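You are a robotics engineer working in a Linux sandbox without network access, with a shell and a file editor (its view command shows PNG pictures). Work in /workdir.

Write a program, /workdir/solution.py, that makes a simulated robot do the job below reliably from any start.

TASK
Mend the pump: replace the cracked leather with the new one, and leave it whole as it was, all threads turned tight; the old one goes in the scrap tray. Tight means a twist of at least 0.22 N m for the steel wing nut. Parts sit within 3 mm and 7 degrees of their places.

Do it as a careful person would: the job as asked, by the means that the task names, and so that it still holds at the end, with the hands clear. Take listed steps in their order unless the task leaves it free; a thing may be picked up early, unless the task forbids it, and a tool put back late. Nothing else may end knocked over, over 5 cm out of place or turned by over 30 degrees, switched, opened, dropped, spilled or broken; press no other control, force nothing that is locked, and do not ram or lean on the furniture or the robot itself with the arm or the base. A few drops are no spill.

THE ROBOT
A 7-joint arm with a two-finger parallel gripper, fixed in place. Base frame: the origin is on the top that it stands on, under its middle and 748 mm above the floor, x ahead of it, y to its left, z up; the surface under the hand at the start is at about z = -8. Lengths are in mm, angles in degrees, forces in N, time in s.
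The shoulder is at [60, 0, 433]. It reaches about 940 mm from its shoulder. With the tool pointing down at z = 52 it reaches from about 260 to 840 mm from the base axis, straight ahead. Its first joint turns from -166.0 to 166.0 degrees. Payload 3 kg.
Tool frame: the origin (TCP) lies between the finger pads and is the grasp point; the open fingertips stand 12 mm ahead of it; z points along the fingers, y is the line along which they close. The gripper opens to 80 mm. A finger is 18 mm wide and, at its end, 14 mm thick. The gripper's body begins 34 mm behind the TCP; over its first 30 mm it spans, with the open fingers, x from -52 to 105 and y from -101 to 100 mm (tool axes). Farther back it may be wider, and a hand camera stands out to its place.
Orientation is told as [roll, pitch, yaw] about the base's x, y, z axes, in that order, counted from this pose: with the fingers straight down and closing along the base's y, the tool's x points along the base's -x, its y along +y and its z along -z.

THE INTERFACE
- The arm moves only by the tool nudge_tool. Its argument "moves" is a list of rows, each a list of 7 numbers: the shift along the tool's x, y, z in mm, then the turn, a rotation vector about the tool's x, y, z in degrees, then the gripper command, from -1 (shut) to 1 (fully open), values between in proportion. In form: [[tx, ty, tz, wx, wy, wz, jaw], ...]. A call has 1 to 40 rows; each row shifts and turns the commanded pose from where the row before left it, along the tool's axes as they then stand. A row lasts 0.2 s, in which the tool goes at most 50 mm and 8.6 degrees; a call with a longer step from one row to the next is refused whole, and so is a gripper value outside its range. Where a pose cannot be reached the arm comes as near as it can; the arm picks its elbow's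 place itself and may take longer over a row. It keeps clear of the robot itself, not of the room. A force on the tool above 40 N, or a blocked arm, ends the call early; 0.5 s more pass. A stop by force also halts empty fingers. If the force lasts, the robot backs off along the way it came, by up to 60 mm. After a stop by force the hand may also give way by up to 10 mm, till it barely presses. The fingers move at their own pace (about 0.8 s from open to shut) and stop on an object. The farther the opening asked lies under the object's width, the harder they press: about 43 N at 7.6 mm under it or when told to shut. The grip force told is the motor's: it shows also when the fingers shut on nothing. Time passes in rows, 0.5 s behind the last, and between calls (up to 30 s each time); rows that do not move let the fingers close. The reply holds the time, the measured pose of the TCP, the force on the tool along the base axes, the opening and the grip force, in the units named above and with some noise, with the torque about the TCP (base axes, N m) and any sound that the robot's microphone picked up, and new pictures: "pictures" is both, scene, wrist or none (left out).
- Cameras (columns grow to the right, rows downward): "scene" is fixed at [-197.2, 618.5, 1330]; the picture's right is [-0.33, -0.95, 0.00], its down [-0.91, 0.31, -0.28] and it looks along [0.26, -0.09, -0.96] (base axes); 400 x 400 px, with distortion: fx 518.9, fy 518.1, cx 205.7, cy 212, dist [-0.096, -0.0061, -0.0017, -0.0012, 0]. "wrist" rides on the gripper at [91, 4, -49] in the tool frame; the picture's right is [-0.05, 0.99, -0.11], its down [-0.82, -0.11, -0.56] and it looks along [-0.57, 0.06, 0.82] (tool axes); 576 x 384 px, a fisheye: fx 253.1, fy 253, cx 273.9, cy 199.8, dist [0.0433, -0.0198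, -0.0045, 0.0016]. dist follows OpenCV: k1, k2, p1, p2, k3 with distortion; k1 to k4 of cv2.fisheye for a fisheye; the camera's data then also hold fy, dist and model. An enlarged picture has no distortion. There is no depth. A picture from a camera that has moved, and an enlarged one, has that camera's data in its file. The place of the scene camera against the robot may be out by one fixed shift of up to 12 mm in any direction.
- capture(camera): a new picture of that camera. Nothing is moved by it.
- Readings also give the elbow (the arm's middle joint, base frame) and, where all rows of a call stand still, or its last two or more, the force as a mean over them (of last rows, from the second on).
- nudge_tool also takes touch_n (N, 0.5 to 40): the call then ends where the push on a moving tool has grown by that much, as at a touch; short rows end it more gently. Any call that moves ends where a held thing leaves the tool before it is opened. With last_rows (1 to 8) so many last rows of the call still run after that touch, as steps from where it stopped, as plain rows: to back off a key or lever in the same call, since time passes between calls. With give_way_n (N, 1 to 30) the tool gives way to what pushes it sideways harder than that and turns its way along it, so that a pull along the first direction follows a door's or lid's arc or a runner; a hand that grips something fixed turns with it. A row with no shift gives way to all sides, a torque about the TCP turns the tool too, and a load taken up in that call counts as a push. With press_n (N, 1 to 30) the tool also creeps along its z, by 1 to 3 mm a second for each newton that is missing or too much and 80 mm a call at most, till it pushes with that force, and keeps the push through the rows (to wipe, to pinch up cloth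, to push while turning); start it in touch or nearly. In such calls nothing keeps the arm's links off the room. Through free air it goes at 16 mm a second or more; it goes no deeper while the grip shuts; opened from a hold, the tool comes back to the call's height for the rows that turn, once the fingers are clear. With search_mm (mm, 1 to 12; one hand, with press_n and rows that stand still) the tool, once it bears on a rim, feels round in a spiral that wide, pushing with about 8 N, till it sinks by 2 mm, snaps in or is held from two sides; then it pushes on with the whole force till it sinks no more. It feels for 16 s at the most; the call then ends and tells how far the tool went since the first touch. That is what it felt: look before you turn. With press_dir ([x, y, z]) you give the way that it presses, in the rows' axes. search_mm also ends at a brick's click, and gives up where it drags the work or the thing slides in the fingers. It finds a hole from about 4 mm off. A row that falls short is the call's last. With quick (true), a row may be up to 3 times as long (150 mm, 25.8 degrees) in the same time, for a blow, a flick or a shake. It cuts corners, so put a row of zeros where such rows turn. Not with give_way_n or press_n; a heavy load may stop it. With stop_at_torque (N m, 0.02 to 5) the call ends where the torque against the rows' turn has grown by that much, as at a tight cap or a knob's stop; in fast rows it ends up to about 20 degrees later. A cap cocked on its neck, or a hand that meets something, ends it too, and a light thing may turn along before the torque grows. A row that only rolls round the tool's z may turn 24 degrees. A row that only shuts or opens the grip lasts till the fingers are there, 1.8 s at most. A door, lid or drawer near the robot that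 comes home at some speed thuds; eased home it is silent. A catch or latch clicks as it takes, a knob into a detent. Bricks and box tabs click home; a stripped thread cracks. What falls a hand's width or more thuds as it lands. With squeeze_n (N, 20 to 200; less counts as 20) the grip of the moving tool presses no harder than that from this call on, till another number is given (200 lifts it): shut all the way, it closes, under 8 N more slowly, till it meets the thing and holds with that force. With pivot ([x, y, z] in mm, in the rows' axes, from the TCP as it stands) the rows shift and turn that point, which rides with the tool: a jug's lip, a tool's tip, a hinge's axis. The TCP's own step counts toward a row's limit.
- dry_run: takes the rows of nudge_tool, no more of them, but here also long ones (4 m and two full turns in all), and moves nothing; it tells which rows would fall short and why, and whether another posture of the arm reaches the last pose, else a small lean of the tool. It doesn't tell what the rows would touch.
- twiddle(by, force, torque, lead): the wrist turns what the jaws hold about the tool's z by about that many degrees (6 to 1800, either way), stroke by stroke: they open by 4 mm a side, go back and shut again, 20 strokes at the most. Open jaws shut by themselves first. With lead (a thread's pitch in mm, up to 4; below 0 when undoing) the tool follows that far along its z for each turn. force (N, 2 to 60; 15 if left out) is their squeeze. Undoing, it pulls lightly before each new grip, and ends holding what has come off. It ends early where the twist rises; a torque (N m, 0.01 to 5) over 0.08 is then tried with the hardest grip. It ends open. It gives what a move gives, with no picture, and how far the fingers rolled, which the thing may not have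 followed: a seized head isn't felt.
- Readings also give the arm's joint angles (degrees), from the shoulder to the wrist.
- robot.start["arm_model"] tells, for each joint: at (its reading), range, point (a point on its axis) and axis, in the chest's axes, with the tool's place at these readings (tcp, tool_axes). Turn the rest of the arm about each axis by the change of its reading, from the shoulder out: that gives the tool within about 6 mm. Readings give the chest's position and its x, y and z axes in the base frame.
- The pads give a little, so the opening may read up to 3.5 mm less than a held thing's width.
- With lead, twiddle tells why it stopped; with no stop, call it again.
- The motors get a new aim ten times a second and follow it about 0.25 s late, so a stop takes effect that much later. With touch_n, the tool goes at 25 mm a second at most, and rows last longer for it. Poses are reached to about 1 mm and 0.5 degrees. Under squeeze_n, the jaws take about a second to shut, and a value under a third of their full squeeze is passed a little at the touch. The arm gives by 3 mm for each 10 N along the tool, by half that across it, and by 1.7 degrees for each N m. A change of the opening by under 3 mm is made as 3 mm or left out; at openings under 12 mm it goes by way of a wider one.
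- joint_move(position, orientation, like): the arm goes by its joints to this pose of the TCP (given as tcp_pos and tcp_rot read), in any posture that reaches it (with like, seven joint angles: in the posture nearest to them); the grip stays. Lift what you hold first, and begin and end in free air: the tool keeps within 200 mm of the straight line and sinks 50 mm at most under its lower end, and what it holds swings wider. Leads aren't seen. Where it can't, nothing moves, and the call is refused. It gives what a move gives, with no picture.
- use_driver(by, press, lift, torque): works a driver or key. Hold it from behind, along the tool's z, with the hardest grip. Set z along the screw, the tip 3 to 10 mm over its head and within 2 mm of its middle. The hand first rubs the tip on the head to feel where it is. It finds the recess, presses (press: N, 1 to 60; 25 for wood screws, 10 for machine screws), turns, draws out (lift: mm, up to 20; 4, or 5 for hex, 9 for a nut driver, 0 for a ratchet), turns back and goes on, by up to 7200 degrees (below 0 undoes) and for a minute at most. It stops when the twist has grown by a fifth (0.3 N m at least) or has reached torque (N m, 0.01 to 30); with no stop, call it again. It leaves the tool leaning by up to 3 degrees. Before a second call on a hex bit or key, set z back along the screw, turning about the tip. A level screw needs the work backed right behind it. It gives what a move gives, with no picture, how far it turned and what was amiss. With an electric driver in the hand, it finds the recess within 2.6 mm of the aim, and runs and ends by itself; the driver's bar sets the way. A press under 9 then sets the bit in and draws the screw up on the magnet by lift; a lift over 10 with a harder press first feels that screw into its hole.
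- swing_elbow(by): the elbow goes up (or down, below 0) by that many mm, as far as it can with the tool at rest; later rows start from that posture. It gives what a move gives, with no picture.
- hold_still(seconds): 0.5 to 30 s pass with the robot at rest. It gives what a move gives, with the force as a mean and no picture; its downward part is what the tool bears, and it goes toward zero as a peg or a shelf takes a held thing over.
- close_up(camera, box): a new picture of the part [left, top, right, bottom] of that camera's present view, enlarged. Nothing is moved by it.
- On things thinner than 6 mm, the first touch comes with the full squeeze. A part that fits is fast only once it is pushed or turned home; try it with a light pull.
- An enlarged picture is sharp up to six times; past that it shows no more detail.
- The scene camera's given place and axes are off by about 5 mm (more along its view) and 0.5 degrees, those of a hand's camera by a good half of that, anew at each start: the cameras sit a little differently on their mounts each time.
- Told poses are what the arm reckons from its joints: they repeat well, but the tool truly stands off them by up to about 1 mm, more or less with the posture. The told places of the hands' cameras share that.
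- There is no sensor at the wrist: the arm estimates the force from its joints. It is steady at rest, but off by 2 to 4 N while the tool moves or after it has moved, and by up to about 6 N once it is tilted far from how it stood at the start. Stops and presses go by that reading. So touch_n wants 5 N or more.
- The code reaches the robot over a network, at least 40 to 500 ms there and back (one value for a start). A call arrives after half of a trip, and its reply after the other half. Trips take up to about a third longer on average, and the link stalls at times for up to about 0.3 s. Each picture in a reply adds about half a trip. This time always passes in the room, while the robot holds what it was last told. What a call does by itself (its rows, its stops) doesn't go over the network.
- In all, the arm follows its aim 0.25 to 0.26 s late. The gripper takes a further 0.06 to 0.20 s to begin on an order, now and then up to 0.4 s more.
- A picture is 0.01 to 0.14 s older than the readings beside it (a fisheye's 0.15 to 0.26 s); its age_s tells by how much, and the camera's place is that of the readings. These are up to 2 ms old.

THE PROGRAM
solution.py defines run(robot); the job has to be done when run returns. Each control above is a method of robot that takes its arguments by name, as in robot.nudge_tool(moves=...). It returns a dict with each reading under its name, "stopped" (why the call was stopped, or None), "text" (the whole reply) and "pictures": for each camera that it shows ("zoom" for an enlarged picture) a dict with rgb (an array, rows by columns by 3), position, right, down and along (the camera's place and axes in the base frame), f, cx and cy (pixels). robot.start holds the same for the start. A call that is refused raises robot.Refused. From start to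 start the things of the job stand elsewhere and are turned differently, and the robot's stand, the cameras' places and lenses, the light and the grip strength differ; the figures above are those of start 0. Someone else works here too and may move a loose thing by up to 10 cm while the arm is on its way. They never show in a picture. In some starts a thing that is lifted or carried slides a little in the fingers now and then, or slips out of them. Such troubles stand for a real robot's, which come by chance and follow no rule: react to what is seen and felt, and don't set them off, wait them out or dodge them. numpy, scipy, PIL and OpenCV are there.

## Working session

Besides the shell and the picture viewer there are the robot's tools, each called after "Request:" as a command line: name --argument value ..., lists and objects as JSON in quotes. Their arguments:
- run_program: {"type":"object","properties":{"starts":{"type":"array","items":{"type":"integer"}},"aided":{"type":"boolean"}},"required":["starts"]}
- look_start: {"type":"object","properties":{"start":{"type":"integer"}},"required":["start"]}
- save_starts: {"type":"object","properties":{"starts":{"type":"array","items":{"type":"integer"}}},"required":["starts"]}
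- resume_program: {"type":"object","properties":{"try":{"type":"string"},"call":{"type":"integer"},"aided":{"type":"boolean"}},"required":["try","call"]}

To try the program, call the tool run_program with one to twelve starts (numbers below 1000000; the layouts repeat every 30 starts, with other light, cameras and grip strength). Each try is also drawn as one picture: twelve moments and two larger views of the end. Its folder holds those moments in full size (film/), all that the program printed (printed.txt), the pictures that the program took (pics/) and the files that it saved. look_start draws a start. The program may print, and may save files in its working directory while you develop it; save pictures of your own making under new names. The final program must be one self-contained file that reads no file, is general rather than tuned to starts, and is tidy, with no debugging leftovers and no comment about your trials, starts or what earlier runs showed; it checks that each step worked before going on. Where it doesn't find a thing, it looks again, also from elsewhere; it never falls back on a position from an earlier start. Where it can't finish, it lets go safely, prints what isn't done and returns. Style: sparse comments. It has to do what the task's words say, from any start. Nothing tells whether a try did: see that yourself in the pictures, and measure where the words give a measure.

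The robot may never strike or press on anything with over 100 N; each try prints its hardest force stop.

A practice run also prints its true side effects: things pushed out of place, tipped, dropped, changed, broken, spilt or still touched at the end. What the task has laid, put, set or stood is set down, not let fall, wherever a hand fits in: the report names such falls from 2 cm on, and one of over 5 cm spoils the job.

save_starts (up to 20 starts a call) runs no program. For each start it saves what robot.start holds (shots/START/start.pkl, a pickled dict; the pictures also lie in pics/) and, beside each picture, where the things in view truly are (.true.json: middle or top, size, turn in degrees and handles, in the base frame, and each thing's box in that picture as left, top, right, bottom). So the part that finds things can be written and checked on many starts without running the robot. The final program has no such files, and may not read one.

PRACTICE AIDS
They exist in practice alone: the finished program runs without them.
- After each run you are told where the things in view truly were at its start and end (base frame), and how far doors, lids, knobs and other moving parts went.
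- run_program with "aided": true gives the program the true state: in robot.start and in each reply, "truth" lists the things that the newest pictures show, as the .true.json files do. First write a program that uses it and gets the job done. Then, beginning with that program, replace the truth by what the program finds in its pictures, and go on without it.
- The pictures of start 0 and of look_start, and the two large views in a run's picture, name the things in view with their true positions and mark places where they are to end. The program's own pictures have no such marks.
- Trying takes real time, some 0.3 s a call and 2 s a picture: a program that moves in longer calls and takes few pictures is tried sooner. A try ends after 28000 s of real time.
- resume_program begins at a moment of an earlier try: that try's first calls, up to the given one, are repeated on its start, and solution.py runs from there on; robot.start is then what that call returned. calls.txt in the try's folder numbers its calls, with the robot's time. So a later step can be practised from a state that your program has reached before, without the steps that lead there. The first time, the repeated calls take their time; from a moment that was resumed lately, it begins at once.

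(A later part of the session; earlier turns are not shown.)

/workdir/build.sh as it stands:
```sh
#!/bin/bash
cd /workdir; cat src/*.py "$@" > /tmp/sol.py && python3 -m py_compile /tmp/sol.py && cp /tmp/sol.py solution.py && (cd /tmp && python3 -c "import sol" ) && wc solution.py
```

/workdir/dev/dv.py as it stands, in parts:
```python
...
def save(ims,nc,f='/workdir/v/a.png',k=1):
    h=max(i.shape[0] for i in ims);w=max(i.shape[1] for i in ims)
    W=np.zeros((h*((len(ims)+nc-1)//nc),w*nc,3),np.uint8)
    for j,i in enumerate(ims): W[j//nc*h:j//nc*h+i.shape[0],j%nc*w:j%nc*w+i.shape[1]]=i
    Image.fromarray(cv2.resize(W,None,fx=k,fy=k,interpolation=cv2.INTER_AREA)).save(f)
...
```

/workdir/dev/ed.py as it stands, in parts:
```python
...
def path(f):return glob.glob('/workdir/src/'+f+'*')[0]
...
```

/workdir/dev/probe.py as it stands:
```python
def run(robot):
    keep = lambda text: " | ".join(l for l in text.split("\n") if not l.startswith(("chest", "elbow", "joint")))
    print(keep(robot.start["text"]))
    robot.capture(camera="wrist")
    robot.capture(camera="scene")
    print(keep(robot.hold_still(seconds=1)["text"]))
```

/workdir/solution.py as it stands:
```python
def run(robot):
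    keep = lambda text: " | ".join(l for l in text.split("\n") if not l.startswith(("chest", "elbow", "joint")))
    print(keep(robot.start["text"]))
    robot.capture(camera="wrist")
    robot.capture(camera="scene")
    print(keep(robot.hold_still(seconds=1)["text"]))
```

Request:
resume_program --try "040_start2231" --call 563

```text
start 2231: the program ran to its end; ended at 1067 s after 3 calls; force stops 0; side effects: none; picture: runs/042_start2231/film.png
truly, at the start (base frame, mm): hand pump foot middle [464.0, 25.0, 72.0], turned 172.0 degrees; new leather middle [175.0, 107.0, 14.0], turned 178.0 degrees; brass pump barrel middle [466.0, 40.0, 83.0], turned 172.0 degrees; blue pump head middle [469.0, 59.0, 152.0], turned 172.0 degrees; steel wing nut middle [527.0, 31.0, 148.0], turned 172.0 degrees; steel wing nut middle [405.0, 48.0, 148.0], turned 172.0 degrees; scrap top [713.0, 70.0, -2.0], turned -174.0 degrees
truly, at the end (base frame, mm): hand pump foot middle [464.0, 25.0, 72.0], turned 172.0 degrees; new leather middle [467.0, 40.0, 48.0], turned 172.0 degrees; brass pump barrel middle [250.0, 401.0, 20.0], turned 122.0 degrees; blue pump head middle [570.0, 310.0, 35.0], turned -162.0 degrees; steel wing nut middle [587.0, 190.0, 5.0], turned -156.0 degrees; steel wing nut middle [524.0, 205.0, 5.0], turned -156.0 degrees; cracked leather middle [709.0, 78.0, 9.0], turned 172.0 degrees; scrap top [713.0, 70.0, -2.0], turned -174.0 degrees; scrap tray middle [713.0, 70.0, 7.0], turned -174.0 degrees; hand pump leaflet middle [433.0, -187.0, 126.0], turned 175.0 degrees; spares board middle [175.0, 107.0, -2.0], turned 178.0 degrees
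clock: 1063.7 | tcp_pos: [471.1, 123.6, 145.4] | tcp_rot: [-0.3, -0.1, 134.9] | force: [1.7, 1.0, 1.0] | wrist_torque: [0.04, 0.15, -0.02] | opening: 0.0 | grip_force: 22.6 | stopped in row 5: the held thing left the tool; the commanded pose is now the measured one
clock: 1066.5 | tcp_pos: [471.0, 123.7, 145.3] | tcp_rot: [-0.1, 0.0, 135.0] | force: [1.8, 2.3, 0.2] | mean force: [1.81, 2.23, 0.27] | wrist_torque: [-0.17, 0.07, -0.09] | opening: 0.0 | grip_force: 22.6
```

Request:
resume_program --try "040_start2369" --call 455

```text
start 2369: the program ran to its end; ended at 761 s after 3 calls; force stops 0; side effects: pp barrel is still touched; picture: runs/043_start2369/film.png
truly, at the start (base frame, mm): hand pump foot middle [110.0, 454.0, 67.0], turned -136.0 degrees; new leather middle [-109.0, 241.0, 14.0], turned -130.0 degrees; brass pump barrel middle [101.0, 464.0, 77.0], turned -136.0 degrees; blue pump head middle [88.0, 477.0, 142.0], turned -136.0 degrees; steel wing nut middle [142.0, 504.0, 139.0], turned -136.0 degrees; steel wing nut middle [59.0, 424.0, 138.0], turned -136.0 degrees; scrap top [241.0, 644.0, -2.0], turned -151.0 degrees; hand pump leaflet middle [382.0, 270.0, 126.0], turned -109.0 degrees
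truly, at the end (base frame, mm): hand pump foot middle [110.0, 454.0, 67.0], turned -136.0 degrees; new leather middle [-109.0, 241.0, 14.0], turned -130.0 degrees; brass pump barrel middle [101.0, 464.0, 90.0], turned -136.0 degrees; blue pump head middle [-91.0, 563.0, 33.0], turned -116.0 degrees; steel wing nut middle [74.0, 640.0, 5.0], turned -110.0 degrees; steel wing nut middle [14.0, 610.0, 5.0], turned 67.0 degrees; cracked leather middle [101.0, 464.0, 45.0], turned -136.0 degrees; scrap top [241.0, 644.0, -2.0], turned -151.0 degrees; scrap tray middle [241.0, 644.0, 9.0], turned -151.0 degrees; spares board middle [-109.0, 241.0, -2.0], turned -130.0 degrees; hand pump leaflet middle [382.0, 270.0, 126.0], turned -109.0 degrees
clock: 759.5 | tcp_pos: [101.4, 463.8, 121.8] | tcp_rot: [0.3, 0.0, 91.8] | force: [0.7, 0.3, -3.2] | wrist_torque: [-0.04, 0.06, -0.14] | opening: 49.6 | grip_force: 33.9
clock: 761.3 | tcp_pos: [101.4, 464.0, 121.7] | tcp_rot: [0.3, 0.0, 91.8] | force: [0.6, 0.4, -3.3] | mean force: [0.63, 0.34, -3.27] | wrist_torque: [-0.04, 0.05, -0.14] | opening: 49.6 | grip_force: 33.8
```

Request:
resume_program --try "040_start2231" --call 562

```text
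start 2231: the program ran to its end; ended at 1065 s after 3 calls; force stops 0; side effects: pp barrel is still touched; picture: runs/044_start2231/film.png
truly, at the start (base frame, mm): hand pump foot middle [464.0, 25.0, 72.0], turned 172.0 degrees; new leather middle [175.0, 107.0, 14.0], turned 178.0 degrees; brass pump barrel middle [466.0, 40.0, 83.0], turned 172.0 degrees; blue pump head middle [469.0, 59.0, 152.0], turned 172.0 degrees; steel wing nut middle [527.0, 31.0, 148.0], turned 172.0 degrees; steel wing nut middle [405.0, 48.0, 148.0], turned 172.0 degrees; scrap top [713.0, 70.0, -2.0], turned -174.0 degrees
truly, at the end (base frame, mm): hand pump foot middle [464.0, 25.0, 72.0], turned 172.0 degrees; new leather middle [467.0, 40.0, 48.0], turned 172.0 degrees; brass pump barrel middle [450.0, 235.0, 45.0], turned -162.0 degrees; blue pump head middle [570.0, 310.0, 35.0], turned -162.0 degrees; steel wing nut middle [587.0, 190.0, 5.0], turned -156.0 degrees; steel wing nut middle [524.0, 205.0, 5.0], turned -156.0 degrees; cracked leather middle [709.0, 78.0, 9.0], turned 172.0 degrees; scrap top [713.0, 70.0, -2.0], turned -174.0 degrees; spares board middle [175.0, 107.0, -2.0], turned 178.0 degrees; scrap tray middle [713.0, 70.0, 7.0], turned -174.0 degrees; hand pump leaflet middle [433.0, -187.0, 126.0], turned 175.0 degrees
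clock: 1061.7 | tcp_pos: [450.3, 234.6, 77.2] | tcp_rot: [0.0, 0.2, 149.2] | force: [-0.6, 0.6, -2.4] | wrist_torque: [0.0, -0.18, -0.13] | opening: 52.9 | grip_force: 31.0
clock: 1064.7 | tcp_pos: [450.3, 234.6, 77.2] | tcp_rot: [0.0, 0.2, 149.2] | force: [-0.5, 0.7, -2.4] | mean force: [-0.46, 0.72, -2.41] | wrist_torque: [0.0, -0.2, -0.1] | opening: 52.9 | grip_force: 30.9
```

```bash
cd /workdir && for d in runs/039_start*; do echo -n "$(basename $d): "; grep -A14 "> take barrel" $d/log.txt | grep "squeeze_n" | sed -E 's/.* o ([0-9.]+) g ([0-9.]+).*/o\1 g\2;/' | tr '\n' ' '; echo; done
```

```text
039_start152: o47.2 g31.8; o47.9 g32.0; 
039_start154: o50.3 g41.2; o50.7 g40.5; 
039_start157: o53.7 g38.3; o53.7 g38.1; 
039_start158: o54.0 g38.0; o54.0 g37.4; 
039_start159: o53.5 g23.5; o53.5 g22.8; 
039_start160: o47.2 g26.3; o47.3 g25.8; 
039_start161: o52.9 g26.4; o52.9 g26.4; 
039_start162: o48.8 g43.0; o48.8 g43.3; 
039_start166: o48.4 g33.9; o48.2 g34.3; 
039_start167: o51.7 g38.3; o51.9 g38.3; 
039_start172: o51.6 g29.3; o51.6 g28.7; 
039_start176: o49.4 g40.9; o49.7 g40.6; 
```

```bash
cd /workdir && ./build.sh && cmp solution.py /tmp/solution_040.py && echo restored; python3 -c "
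L=[2,5,8,10,12,14,16,17,18,20,21,22,23,24,25,26,27,28]
print([3000+30*i+l for i,l in enumerate(L)])"
```

```text
 1688  9766 85157 solution.py
restored
[3002, 3035, 3068, 3100, 3132, 3164, 3196, 3227, 3258, 3290, 3321, 3352, 3383, 3414, 3445, 3476, 3507, 3538]
```

Request:
run_program --starts '[3002,3035,3068,3100,3132,3164,3196,3227]'

```text
start 3002: the program ran to its end; ended at 1676 s after 858 calls; force stops 0; side effects: none; picture: runs/045_start3002/film.png
truly, at the start (base frame, mm): hand pump foot middle [294.0, 424.0, 70.0], turned -80.0 degrees; new leather middle [222.0, 132.0, 19.0], turned -92.0 degrees; brass pump barrel middle [280.0, 421.0, 80.0], turned -80.0 degrees; blue pump head middle [263.0, 418.0, 142.0], turned -80.0 degrees; steel wing nut middle [271.0, 476.0, 139.0], turned -80.0 degrees; steel wing nut middle [290.0, 366.0, 139.0], turned -80.0 degrees; scrap top [233.0, 621.0, 3.0], turned -84.0 degrees; scrap tray middle [233.0, 621.0, 13.0], turned -84.0 degrees; hand pump leaflet middle [517.0, 384.0, 132.0], turned -90.0 degrees
truly, at the end (base frame, mm): hand pump foot middle [293.0, 423.0, 70.0], turned -80.0 degrees; brass pump barrel middle [281.0, 421.0, 80.0], turned -80.0 degrees; blue pump head middle [263.0, 418.0, 142.0], turned -80.0 degrees; steel wing nut middle [271.0, 476.0, 139.0], turned -92.0 degrees; steel wing nut middle [290.0, 366.0, 138.0], turned 176.0 degrees; cracked leather middle [234.0, 621.0, 14.0], turned -79.0 degrees; scrap top [233.0, 621.0, 3.0], turned -84.0 degrees; scrap tray middle [233.0, 621.0, 13.0], turned -84.0 degrees; hand pump leaflet middle [517.0, 384.0, 132.0], turned -90.0 degrees
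The pump is mended: new leather in, both wing nuts tight, the cracked leather in the scrap tray.

start 3035: the program ran to its end; ended at 1396 s after 823 calls; force stops 0; side effects: none; picture: runs/045_start3035/film.png
truly, at the start (base frame, mm): hand pump foot middle [379.0, 234.0, 76.0], turned -179.0 degrees; new leather middle [68.0, 276.0, 20.0], turned -178.0 degrees; brass pump barrel middle [378.0, 249.0, 86.0], turned -179.0 degrees; blue pump head middle [378.0, 267.0, 153.0], turned -179.0 degrees; steel wing nut middle [438.0, 250.0, 149.0], turned -179.0 degrees; steel wing nut middle [319.0, 247.0, 149.0], turned -179.0 degrees; scrap top [569.0, 257.0, 4.0], turned 174.0 degrees; spares board middle [68.0, 276.0, 4.0], turned -178.0 degrees
truly, at the end (base frame, mm): hand pump foot middle [379.0, 234.0, 76.0], turned -179.0 degrees; brass pump barrel middle [379.0, 248.0, 86.0], turned -179.0 degrees; blue pump head middle [378.0, 267.0, 153.0], turned -179.0 degrees; steel wing nut middle [438.0, 250.0, 149.0], turned -160.0 degrees; steel wing nut middle [319.0, 247.0, 149.0], turned 22.0 degrees; cracked leather middle [569.0, 256.0, 15.0], turned 180.0 degrees; scrap top [569.0, 257.0, 4.0], turned 174.0 degrees; scrap tray middle [569.0, 257.0, 15.0], turned 174.0 degrees; hand pump leaflet middle [441.0, -31.0, 132.0], turned 170.0 degrees
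The pump is mended: new leather in, both wing nuts tight, the cracked leather in the scrap tray.

start 3068: the program ran to its end; ended at 1510 s after 978 calls; force stops 0; side effects: none; picture: runs/045_start3068/film.png
truly, at the start (base frame, mm): hand pump foot middle [386.0, -312.0, 73.0], turned 123.0 degrees; new leather middle [251.0, -19.0, 14.0], turned 130.0 degrees; brass pump barrel middle [399.0, -304.0, 85.0], turned 123.0 degrees; blue pump head middle [415.0, -293.0, 155.0], turned 123.0 degrees; steel wing nut middle [433.0, -357.0, 151.0], turned 123.0 degrees; steel wing nut middle [365.0, -251.0, 151.0], turned 123.0 degrees; scrap top [585.0, -452.0, -2.0], turned 111.0 degrees; hand pump leaflet middle [214.0, -438.0, 126.0], turned 132.0 degrees
truly, at the end (base frame, mm): hand pump foot middle [386.0, -312.0, 73.0], turned 123.0 degrees; brass pump barrel middle [398.0, -303.0, 84.0], turned 123.0 degrees; blue pump head middle [415.0, -293.0, 155.0], turned 123.0 degrees; steel wing nut middle [433.0, -357.0, 150.0], turned 73.0 degrees; steel wing nut middle [365.0, -251.0, 150.0], turned 122.0 degrees; cracked leather middle [583.0, -453.0, 10.0], turned 120.0 degrees; scrap top [585.0, -452.0, -2.0], turned 111.0 degrees; hand pump leaflet middle [214.0, -438.0, 126.0], turned 132.0 degrees; scrap tray middle [585.0, -452.0, 8.0], turned 111.0 degrees
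The pump is mended: new leather in, both wing nuts tight, the cracked leather in the scrap tray.

start 3100: the program ran to its end; ended at 1321 s after 806 calls; force stops 0; side effects: none; picture: runs/045_start3100/film.png
truly, at the start (base frame, mm): hand pump foot middle [297.0, 414.0, 65.0], turned -133.0 degrees; new leather middle [29.0, 236.0, 14.0], turned -134.0 degrees; brass pump barrel middle [287.0, 423.0, 75.0], turned -133.0 degrees; blue pump head middle [274.0, 435.0, 136.0], turned -133.0 degrees; steel wing nut middle [324.0, 463.0, 133.0], turned -133.0 degrees; steel wing nut middle [249.0, 383.0, 133.0], turned -133.0 degrees; scrap top [416.0, 558.0, -1.0], turned -128.0 degrees; hand pump leaflet middle [404.0, 202.0, 128.0], turned -137.0 degrees
truly, at the end (base frame, mm): hand pump foot middle [296.0, 414.0, 65.0], turned -133.0 degrees; brass pump barrel middle [286.0, 423.0, 75.0], turned -130.0 degrees; blue pump head middle [274.0, 435.0, 136.0], turned -133.0 degrees; steel wing nut middle [324.0, 463.0, 132.0], turned 155.0 degrees; steel wing nut middle [249.0, 383.0, 133.0], turned 110.0 degrees; cracked leather middle [416.0, 558.0, 10.0], turned -132.0 degrees; scrap top [416.0, 558.0, -1.0], turned -128.0 degrees; scrap tray middle [416.0, 558.0, 10.0], turned -128.0 degrees; hand pump leaflet middle [404.0, 202.0, 128.0], turned -137.0 degrees
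The pump is mended: new leather in, both wing nuts tight, the cracked leather in the scrap tray.

start 3132: the program ran to its end; ended at 1521 s after 814 calls; force stops 0; side effects: none; picture: runs/045_start3132/film.png
truly, at the start (base frame, mm): hand pump foot middle [201.0, 406.0, 69.0], turned -144.0 degrees; new leather middle [-75.0, 274.0, 17.0], turned -139.0 degrees; brass pump barrel middle [194.0, 417.0, 79.0], turned -144.0 degrees; blue pump head middle [183.0, 432.0, 143.0], turned -144.0 degrees; steel wing nut middle [240.0, 450.0, 139.0], turned -144.0 degrees; steel wing nut middle [147.0, 384.0, 139.0], turned -144.0 degrees; scrap top [329.0, 583.0, 1.0], turned -175.0 degrees; hand pump leaflet middle [386.0, 254.0, 130.0], turned -150.0 degrees
truly, at the end (base frame, mm): hand pump foot middle [201.0, 406.0, 69.0], turned -144.0 degrees; brass pump barrel middle [194.0, 417.0, 79.0], turned -144.0 degrees; blue pump head middle [184.0, 432.0, 143.0], turned -144.0 degrees; steel wing nut middle [240.0, 450.0, 139.0], turned -129.0 degrees; steel wing nut middle [147.0, 384.0, 139.0], turned 95.0 degrees; cracked leather middle [330.0, 581.0, 12.0], turned -144.0 degrees; scrap top [329.0, 583.0, 1.0], turned -175.0 degrees; hand pump leaflet middle [386.0, 254.0, 130.0], turned -150.0 degrees; scrap tray middle [329.0, 583.0, 10.0], turned -175.0 degrees
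The pump is mended: new leather in, both wing nuts tight, the cracked leather in the scrap tray.

start 3164: the program ran to its end; ended at 1782 s after 1027 calls; force stops 0; side effects: none; picture: runs/045_start3164/film.png
truly, at the start (base frame, mm): hand pump foot middle [164.0, 481.0, 63.0], turned -127.0 degrees; new leather middle [-41.0, 289.0, 13.0], turned -127.0 degrees; brass pump barrel middle [153.0, 489.0, 73.0], turned -127.0 degrees; blue pump head middle [139.0, 500.0, 134.0], turned -127.0 degrees; steel wing nut middle [186.0, 533.0, 131.0], turned -127.0 degrees; steel wing nut middle [120.0, 446.0, 131.0], turned -127.0 degrees; scrap top [321.0, 682.0, -2.0], turned -126.0 degrees; hand pump leaflet middle [363.0, 326.0, 127.0], turned -143.0 degrees; tin of maize middle [698.0, -32.0, 112.0], turned -41.0 degrees
truly, at the end (base frame, mm): hand pump foot middle [164.0, 480.0, 63.0], turned -128.0 degrees; brass pump barrel middle [154.0, 488.0, 73.0], turned -127.0 degrees; blue pump head middle [140.0, 500.0, 134.0], turned -127.0 degrees; steel wing nut middle [187.0, 532.0, 130.0], turned 169.0 degrees; steel wing nut middle [120.0, 445.0, 131.0], turned 35.0 degrees; cracked leather middle [322.0, 681.0, 8.0], turned -127.0 degrees; scrap top [321.0, 682.0, -2.0], turned -126.0 degrees; hand pump leaflet middle [363.0, 326.0, 127.0], turned -143.0 degrees; scrap tray middle [321.0, 682.0, 8.0], turned -126.0 degrees
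The pump is mended: new leather in, both wing nuts tight, the cracked leather in the scrap tray.

start 3196: the program ran to its end; ended at 1742 s after 1031 calls; force stops 0; side effects: none; picture: runs/045_start3196/film.png
truly, at the start (base frame, mm): hand pump foot middle [182.0, 495.0, 63.0], turned -121.0 degrees; new leather middle [-35.0, 253.0, 12.0], turned -123.0 degrees; brass pump barrel middle [170.0, 502.0, 73.0], turned -121.0 degrees; blue pump head middle [155.0, 511.0, 136.0], turned -121.0 degrees; steel wing nut middle [200.0, 550.0, 133.0], turned -121.0 degrees; steel wing nut middle [141.0, 454.0, 133.0], turned -121.0 degrees; scrap top [300.0, 664.0, -4.0], turned -118.0 degrees
truly, at the end (base frame, mm): hand pump foot middle [182.0, 495.0, 63.0], turned -121.0 degrees; brass pump barrel middle [170.0, 502.0, 73.0], turned 23.0 degrees; blue pump head middle [156.0, 512.0, 136.0], turned -122.0 degrees; steel wing nut middle [200.0, 550.0, 132.0], turned 93.0 degrees; steel wing nut middle [141.0, 454.0, 132.0], turned 38.0 degrees; cracked leather middle [301.0, 665.0, 6.0], turned -121.0 degrees; scrap top [301.0, 664.0, -4.0], turned -118.0 degrees; scrap tray middle [301.0, 664.0, 6.0], turned -118.0 degrees; hand pump leaflet middle [347.0, 309.0, 124.0], turned -141.0 degrees
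The pump is mended: new leather in, both wing nuts tight, the cracked leather in the scrap tray.

start 3227: the program ran to its end; ended at 1606 s after 923 calls; force stops 0; side effects: none; picture: runs/045_start3227/film.png
truly, at the start (base frame, mm): hand pump foot middle [218.0, 372.0, 76.0], turned -84.0 degrees; new leather middle [216.0, 56.0, 20.0], turned -86.0 degrees; brass pump barrel middle [204.0, 371.0, 86.0], turned -84.0 degrees; blue pump head middle [185.0, 369.0, 154.0], turned -84.0 degrees; steel wing nut middle [197.0, 431.0, 150.0], turned -84.0 degrees; steel wing nut middle [210.0, 311.0, 150.0], turned -84.0 degrees; scrap top [158.0, 568.0, 3.0], turned -67.0 degrees; hand pump leaflet middle [450.0, 260.0, 132.0], turned -77.0 degrees
truly, at the end (base frame, mm): hand pump foot middle [218.0, 372.0, 76.0], turned -84.0 degrees; blue pump head middle [184.0, 369.0, 154.0], turned -84.0 degrees; steel wing nut middle [197.0, 431.0, 149.0], turned -37.0 degrees; steel wing nut middle [210.0, 311.0, 150.0], turned -14.0 degrees; cracked leather middle [158.0, 569.0, 15.0], turned -84.0 degrees; scrap top [158.0, 568.0, 3.0], turned -67.0 degrees; scrap tray middle [158.0, 568.0, 13.0], turned -67.0 degrees; hand pump leaflet middle [450.0, 260.0, 132.0], turned -77.0 degrees
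The pump is mended: new leather in, both wing nuts tight, the cracked leather in the scrap tray.
```

Request:
run_program --starts '[3258,3290,3321,3352,3383,3414,3445,3476,3507,3538]'

```text
start 3258: the program ran to its end; ended at 1747 s after 978 calls; force stops 0; side effects: none; picture: runs/046_start3258/film.png
truly, at the start (base frame, mm): hand pump foot middle [248.0, 418.0, 65.0], turned -135.0 degrees; new leather middle [-20.0, 262.0, 15.0], turned -133.0 degrees; brass pump barrel middle [239.0, 428.0, 75.0], turned -135.0 degrees; blue pump head middle [226.0, 440.0, 138.0], turned -135.0 degrees; steel wing nut middle [278.0, 467.0, 134.0], turned -135.0 degrees; steel wing nut middle [199.0, 389.0, 134.0], turned -135.0 degrees; scrap top [341.0, 608.0, -1.0], turned -108.0 degrees; spares board middle [-20.0, 262.0, -1.0], turned -133.0 degrees
truly, at the end (base frame, mm): hand pump foot middle [248.0, 419.0, 65.0], turned -135.0 degrees; brass pump barrel middle [238.0, 428.0, 75.0], turned -136.0 degrees; blue pump head middle [226.0, 441.0, 138.0], turned -136.0 degrees; steel wing nut middle [278.0, 467.0, 134.0], turned -146.0 degrees; steel wing nut middle [199.0, 389.0, 134.0], turned 139.0 degrees; cracked leather middle [341.0, 607.0, 9.0], turned -135.0 degrees; scrap top [341.0, 608.0, -1.0], turned -108.0 degrees; hand pump leaflet middle [387.0, 246.0, 127.0], turned -140.0 degrees; scrap tray middle [341.0, 608.0, 9.0], turned -108.0 degrees
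The pump is mended: new leather in, both wing nuts tight, the cracked leather in the scrap tray.

start 3290: the program ran to its end; ended at 1674 s after 1017 calls; force stops 0; side effects: none; picture: runs/046_start3290/film.png
truly, at the start (base frame, mm): hand pump foot middle [241.0, 438.0, 77.0], turned -125.0 degrees; new leather middle [-10.0, 243.0, 19.0], turned -132.0 degrees; brass pump barrel middle [228.0, 447.0, 88.0], turned -125.0 degrees; blue pump head middle [212.0, 458.0, 158.0], turned -125.0 degrees; steel wing nut middle [264.0, 498.0, 154.0], turned -125.0 degrees; steel wing nut middle [192.0, 396.0, 154.0], turned -125.0 degrees; scrap top [390.0, 610.0, 2.0], turned -124.0 degrees; hand pump leaflet middle [406.0, 296.0, 131.0], turned -131.0 degrees
truly, at the end (base frame, mm): hand pump foot middle [241.0, 438.0, 77.0], turned -125.0 degrees; brass pump barrel middle [229.0, 447.0, 88.0], turned -125.0 degrees; blue pump head middle [212.0, 458.0, 158.0], turned -125.0 degrees; steel wing nut middle [264.0, 498.0, 154.0], turned 103.0 degrees; steel wing nut middle [192.0, 396.0, 154.0], turned -33.0 degrees; cracked leather middle [389.0, 609.0, 14.0], turned -128.0 degrees; scrap top [390.0, 610.0, 2.0], turned -124.0 degrees; hand pump leaflet middle [406.0, 296.0, 131.0], turned -131.0 degrees; scrap tray middle [390.0, 610.0, 13.0], turned -124.0 degrees
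The pump is mended: new leather in, both wing nuts tight, the cracked leather in the scrap tray.

start 3321: the program ran to its end; ended at 1571 s after 827 calls; force stops 0; side effects: none; picture: runs/046_start3321/film.png
truly, at the start (base frame, mm): hand pump foot middle [182.0, -441.0, 76.0], turned 102.0 degrees; new leather middle [255.0, -147.0, 18.0], turned 87.0 degrees; brass pump barrel middle [197.0, -438.0, 87.0], turned 102.0 degrees; blue pump head middle [217.0, -434.0, 157.0], turned 102.0 degrees; steel wing nut middle [210.0, -499.0, 153.0], turned 102.0 degrees; steel wing nut middle [184.0, -376.0, 153.0], turned 102.0 degrees; scrap top [218.0, -660.0, 0.0], turned 54.0 degrees; hand pump leaflet middle [-54.0, -346.0, 129.0], turned 84.0 degrees
truly, at the end (base frame, mm): hand pump foot middle [182.0, -441.0, 76.0], turned 102.0 degrees; brass pump barrel middle [197.0, -437.0, 87.0], turned 102.0 degrees; blue pump head middle [217.0, -434.0, 157.0], turned 102.0 degrees; steel wing nut middle [210.0, -499.0, 153.0], turned 46.0 degrees; steel wing nut middle [184.0, -376.0, 153.0], turned -101.0 degrees; cracked leather middle [217.0, -660.0, 12.0], turned 99.0 degrees; scrap top [218.0, -660.0, 0.0], turned 54.0 degrees; scrap tray middle [218.0, -660.0, 9.0], turned 54.0 degrees; hand pump leaflet middle [-54.0, -346.0, 129.0], turned 84.0 degrees
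The pump is mended: new leather in, both wing nuts tight, the cracked leather in the scrap tray.

start 3352: the program ran to its end; ended at 1534 s after 977 calls; force stops 0; side effects: none; picture: runs/046_start3352/film.png
truly, at the start (base frame, mm): hand pump foot middle [474.0, 148.0, 69.0], turned -143.0 degrees; new leather middle [234.0, -32.0, 13.0], turned -135.0 degrees; brass pump barrel middle [465.0, 160.0, 80.0], turned -143.0 degrees; blue pump head middle [454.0, 175.0, 147.0], turned -143.0 degrees; steel wing nut middle [513.0, 196.0, 143.0], turned -143.0 degrees; steel wing nut middle [417.0, 123.0, 143.0], turned -143.0 degrees; scrap top [615.0, 317.0, -3.0], turned -126.0 degrees; hand pump leaflet middle [609.0, -71.0, 125.0], turned -147.0 degrees
truly, at the end (base frame, mm): hand pump foot middle [474.0, 148.0, 69.0], turned -143.0 degrees; brass pump barrel middle [466.0, 159.0, 80.0], turned -142.0 degrees; blue pump head middle [455.0, 175.0, 147.0], turned -143.0 degrees; steel wing nut middle [513.0, 196.0, 142.0], turned -52.0 degrees; steel wing nut middle [417.0, 123.0, 143.0], turned 169.0 degrees; cracked leather middle [616.0, 318.0, 8.0], turned -142.0 degrees; scrap top [615.0, 317.0, -3.0], turned -126.0 degrees; scrap tray middle [615.0, 317.0, 6.0], turned -126.0 degrees; hand pump leaflet middle [609.0, -71.0, 125.0], turned -147.0 degrees
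The pump is mended: new leather in, both wing nuts tight, the cracked leather in the scrap tray.

start 3383: the program ran to its end; ended at 1487 s after 914 calls; force stops 0; side effects: none; picture: runs/046_start3383/film.png
truly, at the start (base frame, mm): hand pump foot middle [165.0, 463.0, 67.0], turned -145.0 degrees; new leather middle [-76.0, 265.0, 12.0], turned -138.0 degrees; brass pump barrel middle [157.0, 475.0, 77.0], turned -145.0 degrees; blue pump head middle [147.0, 490.0, 143.0], turned -145.0 degrees; steel wing nut middle [205.0, 509.0, 139.0], turned -145.0 degrees; steel wing nut middle [109.0, 441.0, 139.0], turned -145.0 degrees; scrap top [292.0, 651.0, -4.0], turned -131.0 degrees; hand pump leaflet middle [364.0, 304.0, 125.0], turned -122.0 degrees
truly, at the end (base frame, mm): hand pump foot middle [165.0, 463.0, 67.0], turned -145.0 degrees; brass pump barrel middle [158.0, 475.0, 77.0], turned -145.0 degrees; blue pump head middle [147.0, 490.0, 143.0], turned -145.0 degrees; steel wing nut middle [205.0, 509.0, 139.0], turned -14.0 degrees; steel wing nut middle [109.0, 441.0, 139.0], turned 41.0 degrees; cracked leather middle [291.0, 650.0, 7.0], turned -145.0 degrees; scrap top [292.0, 651.0, -4.0], turned -131.0 degrees; hand pump leaflet middle [364.0, 304.0, 125.0], turned -122.0 degrees; scrap tray middle [292.0, 651.0, 6.0], turned -131.0 degrees
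The pump is mended: new leather in, both wing nuts tight, the cracked leather in the scrap tray.

start 3414: the program ran to its end; ended at 1225 s after 795 calls; force stops 0; side effects: none; picture: runs/046_start3414/film.png
truly, at the start (base frame, mm): hand pump foot middle [220.0, 434.0, 67.0], turned -135.0 degrees; new leather middle [-27.0, 240.0, 16.0], turned -124.0 degrees; brass pump barrel middle [210.0, 444.0, 77.0], turned -135.0 degrees; blue pump head middle [198.0, 456.0, 141.0], turned -135.0 degrees; steel wing nut middle [250.0, 484.0, 137.0], turned -135.0 degrees; steel wing nut middle [171.0, 403.0, 137.0], turned -135.0 degrees; scrap top [311.0, 645.0, 0.0], turned -127.0 degrees; hand pump leaflet middle [398.0, 325.0, 128.0], turned -134.0 degrees
truly, at the end (base frame, mm): hand pump foot middle [220.0, 434.0, 67.0], turned -135.0 degrees; brass pump barrel middle [211.0, 444.0, 77.0], turned 106.0 degrees; blue pump head middle [198.0, 457.0, 141.0], turned -134.0 degrees; steel wing nut middle [250.0, 484.0, 137.0], turned 59.0 degrees; steel wing nut middle [171.0, 403.0, 137.0], turned 92.0 degrees; cracked leather middle [311.0, 644.0, 10.0], turned -134.0 degrees; scrap top [311.0, 645.0, 0.0], turned -127.0 degrees; hand pump leaflet middle [398.0, 325.0, 128.0], turned -134.0 degrees; scrap tray middle [311.0, 645.0, 10.0], turned -127.0 degrees
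The pump is mended: new leather in, both wing nuts tight, the cracked leather in the scrap tray.

start 3445: the program ran to its end; ended at 1259 s after 830 calls; force stops 0; side effects: none; picture: runs/046_start3445/film.png
truly, at the start (base frame, mm): hand pump foot middle [298.0, 456.0, 67.0], turned -139.0 degrees; new leather middle [43.0, 246.0, 16.0], turned -141.0 degrees; brass pump barrel middle [289.0, 466.0, 77.0], turned -139.0 degrees; blue pump head middle [278.0, 480.0, 139.0], turned -139.0 degrees; steel wing nut middle [331.0, 502.0, 135.0], turned -139.0 degrees; steel wing nut middle [247.0, 430.0, 135.0], turned -139.0 degrees; scrap top [463.0, 585.0, 1.0], turned -145.0 degrees; hand pump leaflet middle [389.0, 219.0, 130.0], turned -126.0 degrees
truly, at the end (base frame, mm): hand pump foot middle [298.0, 456.0, 67.0], turned -139.0 degrees; brass pump barrel middle [289.0, 466.0, 77.0], turned -139.0 degrees; blue pump head middle [278.0, 479.0, 139.0], turned -139.0 degrees; steel wing nut middle [331.0, 502.0, 135.0], turned 159.0 degrees; steel wing nut middle [248.0, 430.0, 135.0], turned 66.0 degrees; cracked leather middle [463.0, 580.0, 12.0], turned -139.0 degrees; scrap top [463.0, 585.0, 1.0], turned -145.0 degrees; scrap tray middle [463.0, 585.0, 10.0], turned -145.0 degrees; hand pump leaflet middle [389.0, 219.0, 130.0], turned -126.0 degrees
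The pump is mended: new leather in, both wing nuts tight, the cracked leather in the scrap tray.

start 3476: the program ran to its end; ended at 1781 s after 1079 calls; force stops 0; side effects: none; picture: runs/046_start3476/film.png
truly, at the start (base frame, mm): hand pump foot middle [273.0, 333.0, 65.0], turned -65.0 degrees; new leather middle [201.0, 21.0, 13.0], turned -94.0 degrees; brass pump barrel middle [261.0, 327.0, 76.0], turned -65.0 degrees; blue pump head middle [244.0, 319.0, 140.0], turned -65.0 degrees; steel wing nut middle [236.0, 379.0, 137.0], turned -65.0 degrees; steel wing nut middle [285.0, 275.0, 137.0], turned -65.0 degrees; scrap top [263.0, 554.0, -4.0], turned -93.0 degrees
truly, at the end (base frame, mm): hand pump foot middle [273.0, 333.0, 65.0], turned -65.0 degrees; brass pump barrel middle [261.0, 327.0, 76.0], turned -66.0 degrees; blue pump head middle [244.0, 319.0, 140.0], turned -66.0 degrees; steel wing nut middle [236.0, 380.0, 136.0], turned -153.0 degrees; steel wing nut middle [285.0, 275.0, 136.0], turned -161.0 degrees; cracked leather middle [264.0, 556.0, 7.0], turned -66.0 degrees; scrap top [263.0, 554.0, -4.0], turned -93.0 degrees; scrap tray middle [263.0, 554.0, 6.0], turned -93.0 degrees; hand pump leaflet middle [506.0, 296.0, 125.0], turned -95.0 degrees
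The pump is mended: new leather in, both wing nuts tight, the cracked leather in the scrap tray.

start 3507: the program ran to its end; ended at 1282 s after 834 calls; force stops 0; side effects: none; picture: runs/046_start3507/film.png
truly, at the start (base frame, mm): hand pump foot middle [453.0, 87.0, 69.0], turned -174.0 degrees; new leather middle [172.0, 160.0, 15.0], turned 173.0 degrees; brass pump barrel middle [452.0, 101.0, 80.0], turned -174.0 degrees; blue pump head middle [450.0, 119.0, 145.0], turned -174.0 degrees; steel wing nut middle [509.0, 107.0, 141.0], turned -174.0 degrees; steel wing nut middle [394.0, 95.0, 141.0], turned -174.0 degrees; scrap top [679.0, 81.0, 0.0], turned 157.0 degrees; hand pump leaflet middle [439.0, -154.0, 128.0], turned -180.0 degrees
truly, at the end (base frame, mm): hand pump foot middle [453.0, 87.0, 69.0], turned -174.0 degrees; brass pump barrel middle [452.0, 101.0, 80.0], turned -166.0 degrees; blue pump head middle [451.0, 119.0, 145.0], turned -174.0 degrees; steel wing nut middle [509.0, 107.0, 140.0], turned -29.0 degrees; steel wing nut middle [394.0, 95.0, 141.0], turned -70.0 degrees; cracked leather middle [680.0, 79.0, 11.0], turned -174.0 degrees; scrap top [679.0, 81.0, 0.0], turned 157.0 degrees; hand pump leaflet middle [439.0, -154.0, 128.0], turned -180.0 degrees; scrap tray middle [679.0, 81.0, 11.0], turned 157.0 degrees
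The pump is mended: new leather in, both wing nuts tight, the cracked leather in the scrap tray.

start 3538: the program ran to its end; ended at 1264 s after 829 calls; force stops 0; side effects: none; picture: runs/046_start3538/film.png
truly, at the start (base frame, mm): hand pump foot middle [234.0, 444.0, 73.0], turned -134.0 degrees; new leather middle [19.0, 257.0, 16.0], turned -134.0 degrees; brass pump barrel middle [223.0, 454.0, 84.0], turned -134.0 degrees; blue pump head middle [209.0, 467.0, 152.0], turned -134.0 degrees; steel wing nut middle [265.0, 498.0, 149.0], turned -134.0 degrees; steel wing nut middle [181.0, 410.0, 149.0], turned -134.0 degrees; scrap top [400.0, 572.0, -1.0], turned -102.0 degrees; spares board middle [19.0, 257.0, 0.0], turned -134.0 degrees
truly, at the end (base frame, mm): hand pump foot middle [234.0, 444.0, 73.0], turned -134.0 degrees; brass pump barrel middle [223.0, 455.0, 84.0], turned -133.0 degrees; blue pump head middle [209.0, 468.0, 152.0], turned -133.0 degrees; steel wing nut middle [265.0, 498.0, 148.0], turned 149.0 degrees; steel wing nut middle [181.0, 410.0, 148.0], turned -159.0 degrees; cracked leather middle [400.0, 571.0, 11.0], turned -134.0 degrees; scrap top [400.0, 572.0, -1.0], turned -102.0 degrees; scrap tray middle [400.0, 572.0, 9.0], turned -102.0 degrees; hand pump leaflet middle [468.0, 268.0, 128.0], turned -134.0 degrees
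The pump is mended: new leather in, both wing nuts tight, the cracked leather in the scrap tray.
```

```bash
cd /workdir && cat > /tmp/searches.py <<'EOF'
import glob, os
from PIL import Image, ImageDraw
rows = []
for d in sorted(glob.glob("runs/045_*") + glob.glob("runs/046_*")):
    pics = sorted(glob.glob(f"{d}/pics/*.png"), key=lambda p: int(os.path.basename(p).split('_')[0]))
    pics = [p for p in pics if not os.path.basename(p).startswith("000_")]
    calls = [l.split() for l in open(f"{d}/calls.txt")]
    shots = [c for c in calls if c[3] in ("capture", "close_up")]
    caps = [i for i, c in enumerate(shots) if c[3] == "capture"][5:]
    print(d[-4:], [(shots[i][0], shots[i][1]) for i in caps])
    firsts = [i for i in caps if i + 1 in caps and i - 1 not in caps]
    for k in firsts:
        rows.append([(d[-4:], shots[i], pics[i]) for i in (k - 3, k - 2, k - 1, k, k + 1, k + 2)])
W, H = 300, 200
for part in range(0, len(rows), 6):
    sub = rows[part:part + 6]
    sheet = Image.new("RGB", (3 * 220 + 3 * W, H * len(sub)))
    for r, row in enumerate(sub):
        x = 0
        for j, (s, c, p) in enumerate(row):
            w = 220 if j < 3 else W
            im = Image.open(p).convert("RGB"); im.thumbnail((w, H))
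            ImageDraw.Draw(im).text((4, 4), f"{s} call {c[0]} {c[1]}s", fill=(0, 255, 0))
            sheet.paste(im, (x, H * r)); x += w
    sheet.save(f"/tmp/s{part // 6}.png")
print(len(rows))
EOF
python3 /tmp/searches.py; ls /tmp/s?.png
```

```text
3002 [('389', '778.5'), ('490', '948.1'), ('493', '954.5'), ('496', '959.4')]
3035 [('403', '717.7')]
3068 [('337', '573.0'), ('340', '578.0'), ('343', '581.5'), ('514', '823.8')]
3100 [('367', '623.2')]
3132 [('397', '762.4')]
3164 [('539', '981.8')]
3196 [('471', '827.2'), ('564', '958.0'), ('567', '963.5'), ('570', '967.5')]
3227 [('462', '814.8')]
3258 [('444', '814.7'), ('576', '1015.6'), ('579', '1022.7'), ('582', '1026.7')]
3290 [('541', '939.9')]
3321 [('434', '848.5')]
3352 [('465', '760.3')]
3383 [('395', '682.2'), ('465', '774.5'), ('468', '779.8'), ('471', '783.4')]
3414 [('328', '532.4'), ('419', '644.2'), ('422', '649.2'), ('425', '652.7')]
3445 [('399', '642.1')]
3476 [('454', '777.1'), ('557', '929.4'), ('560', '936.1'), ('563', '939.8'), ('750', '1262.0'), ('753', '1267.3'), ('756', '1271.0')]
3507 [('401', '653.9')]
3538 [('397', '645.2')]
8
/tmp/s0.png
/tmp/s1.png
```

View /tmp/s0.png

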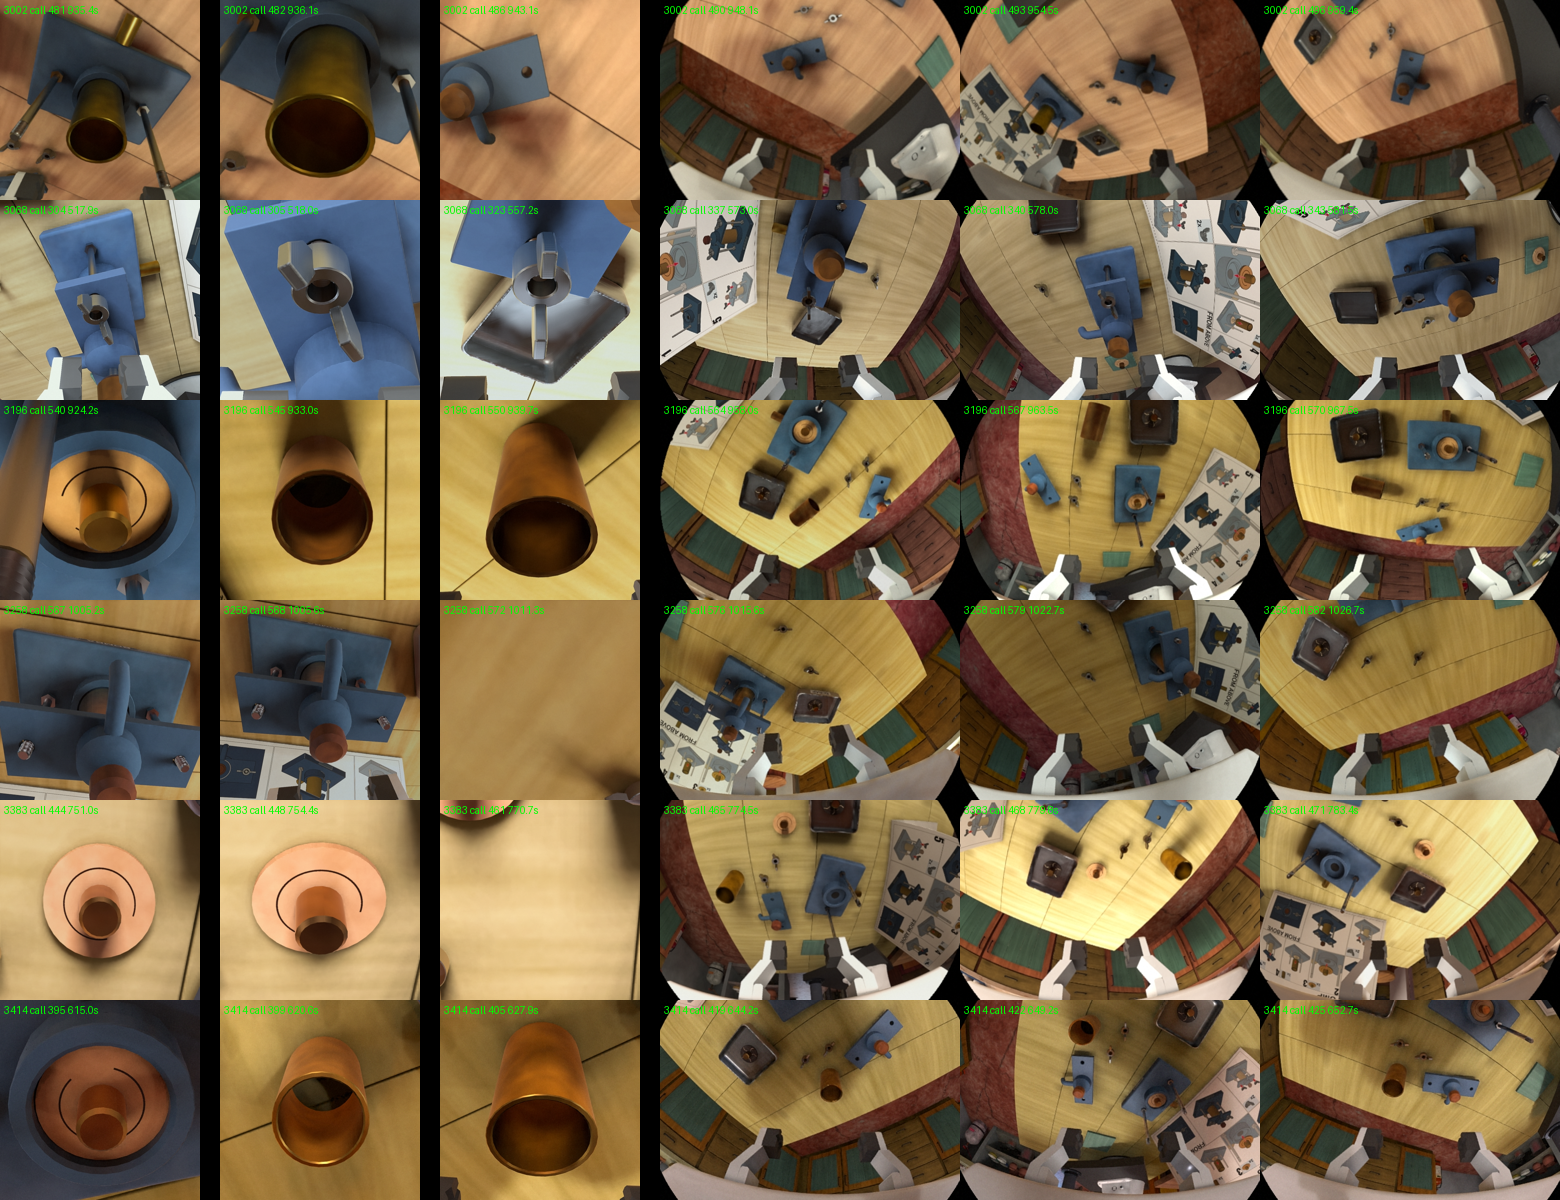

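View /tmp/s1.png

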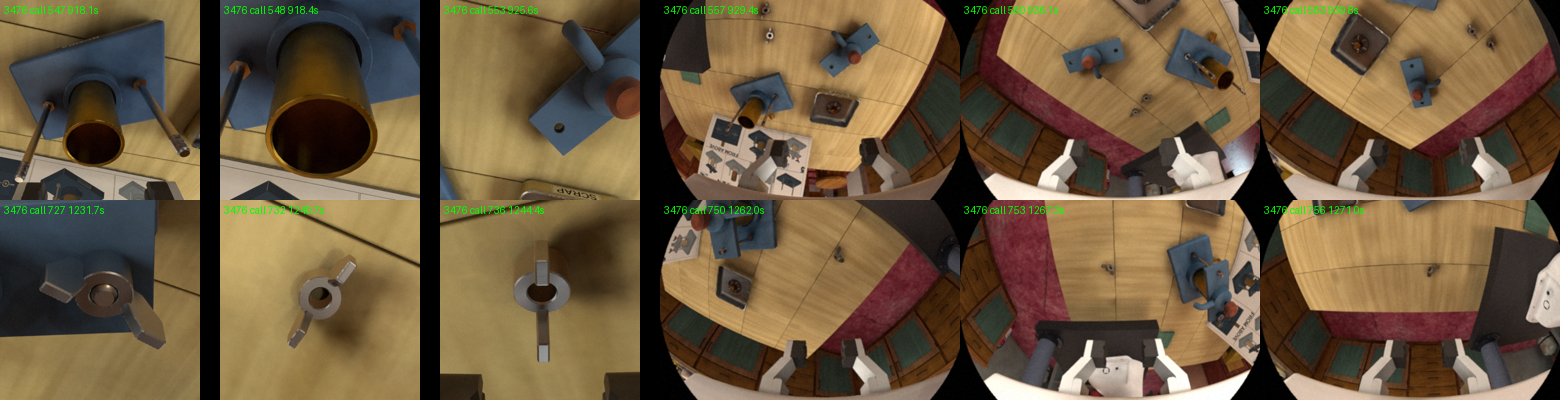

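```bash
cd /workdir && cat > /tmp/seated.py <<'EOF'
import glob, os
from PIL import Image, ImageDraw
runs = sorted(glob.glob("runs/040_*") + glob.glob("runs/045_*") + glob.glob("runs/046_*"))
W = 200
sheet = Image.new("RGB", (8 * W, 4 * W))
for n, d in enumerate(runs):
    pics = sorted(glob.glob(f"{d}/pics/*.png"), key=lambda p: int(os.path.basename(p).split('_')[0]))
    pics = [p for p in pics if not os.path.basename(p).startswith("000_")]
    shots = [c for c in (l.split() for l in open(f"{d}/calls.txt")) if c[3] in ("capture", "close_up")]
    caps = [i for i, c in enumerate(shots) if c[3] == "capture"][5:]
    tray = [i for i in caps if i + 1 not in caps and i - 1 not in caps][-1]
    k = next(i for i in range(tray, len(shots)) if int(shots[i + 1][0]) == int(shots[i][0]) + 1)
    im = Image.open(pics[k + 1]).convert("RGB"); im.thumbnail((W, W))
    ImageDraw.Draw(im).text((4, 4), d[-4:], fill=(0, 255, 0))
    sheet.paste(im, (W * (n % 8), W * (n // 8)))
sheet.save("/tmp/seated.png")
EOF
python3 /tmp/seated.py; for r in "045_start3068 323 337" "046_start3383 448 465" "046_start3414 405 419" "046_start3476 535 557" "046_start3476 728 750"; do set -- $r; echo -n "$1: "; sed -n $2,$3p runs/$1/calls.txt | awk '{printf "%s:%s ", $1,substr($4,1,5)} END{print ""}'; done
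```

```text
045_start3068: 323:close 324:nudge 325:nudge 326:nudge 327:nudge 328:nudge 329:nudge 330:nudge 331:nudge 332:nudge 333:nudge 334:nudge 335:dry_r 336:nudge 337:captu 
046_start3383: 448:close 449:nudge 450:nudge 451:nudge 452:nudge 453:nudge 454:nudge 455:nudge 456:nudge 457:nudge 458:nudge 459:dry_r 460:nudge 461:close 462:nudge 463:dry_r 464:nudge 465:captu 
046_start3414: 405:close 406:nudge 407:nudge 408:nudge 409:nudge 410:nudge 411:nudge 412:nudge 413:nudge 414:nudge 415:nudge 416:nudge 417:dry_r 418:nudge 419:captu 
046_start3476: 535:close 536:close 537:nudge 538:nudge 539:nudge 540:nudge 541:nudge 542:nudge 543:nudge 544:close 545:close 546:nudge 547:close 548:close 549:nudge 550:joint 551:dry_r 552:nudge 553:close 554:nudge 555:dry_r 556:nudge 557:captu 
046_start3476: 728:nudge 729:joint 730:dry_r 731:nudge 732:close 733:dry_r 734:nudge 735:nudge 736:close 737:nudge 738:nudge 739:nudge 740:nudge 741:nudge 742:nudge 743:nudge 744:nudge 745:nudge 746:nudge 747:nudge 748:dry_r 749:nudge 750:captu 
```

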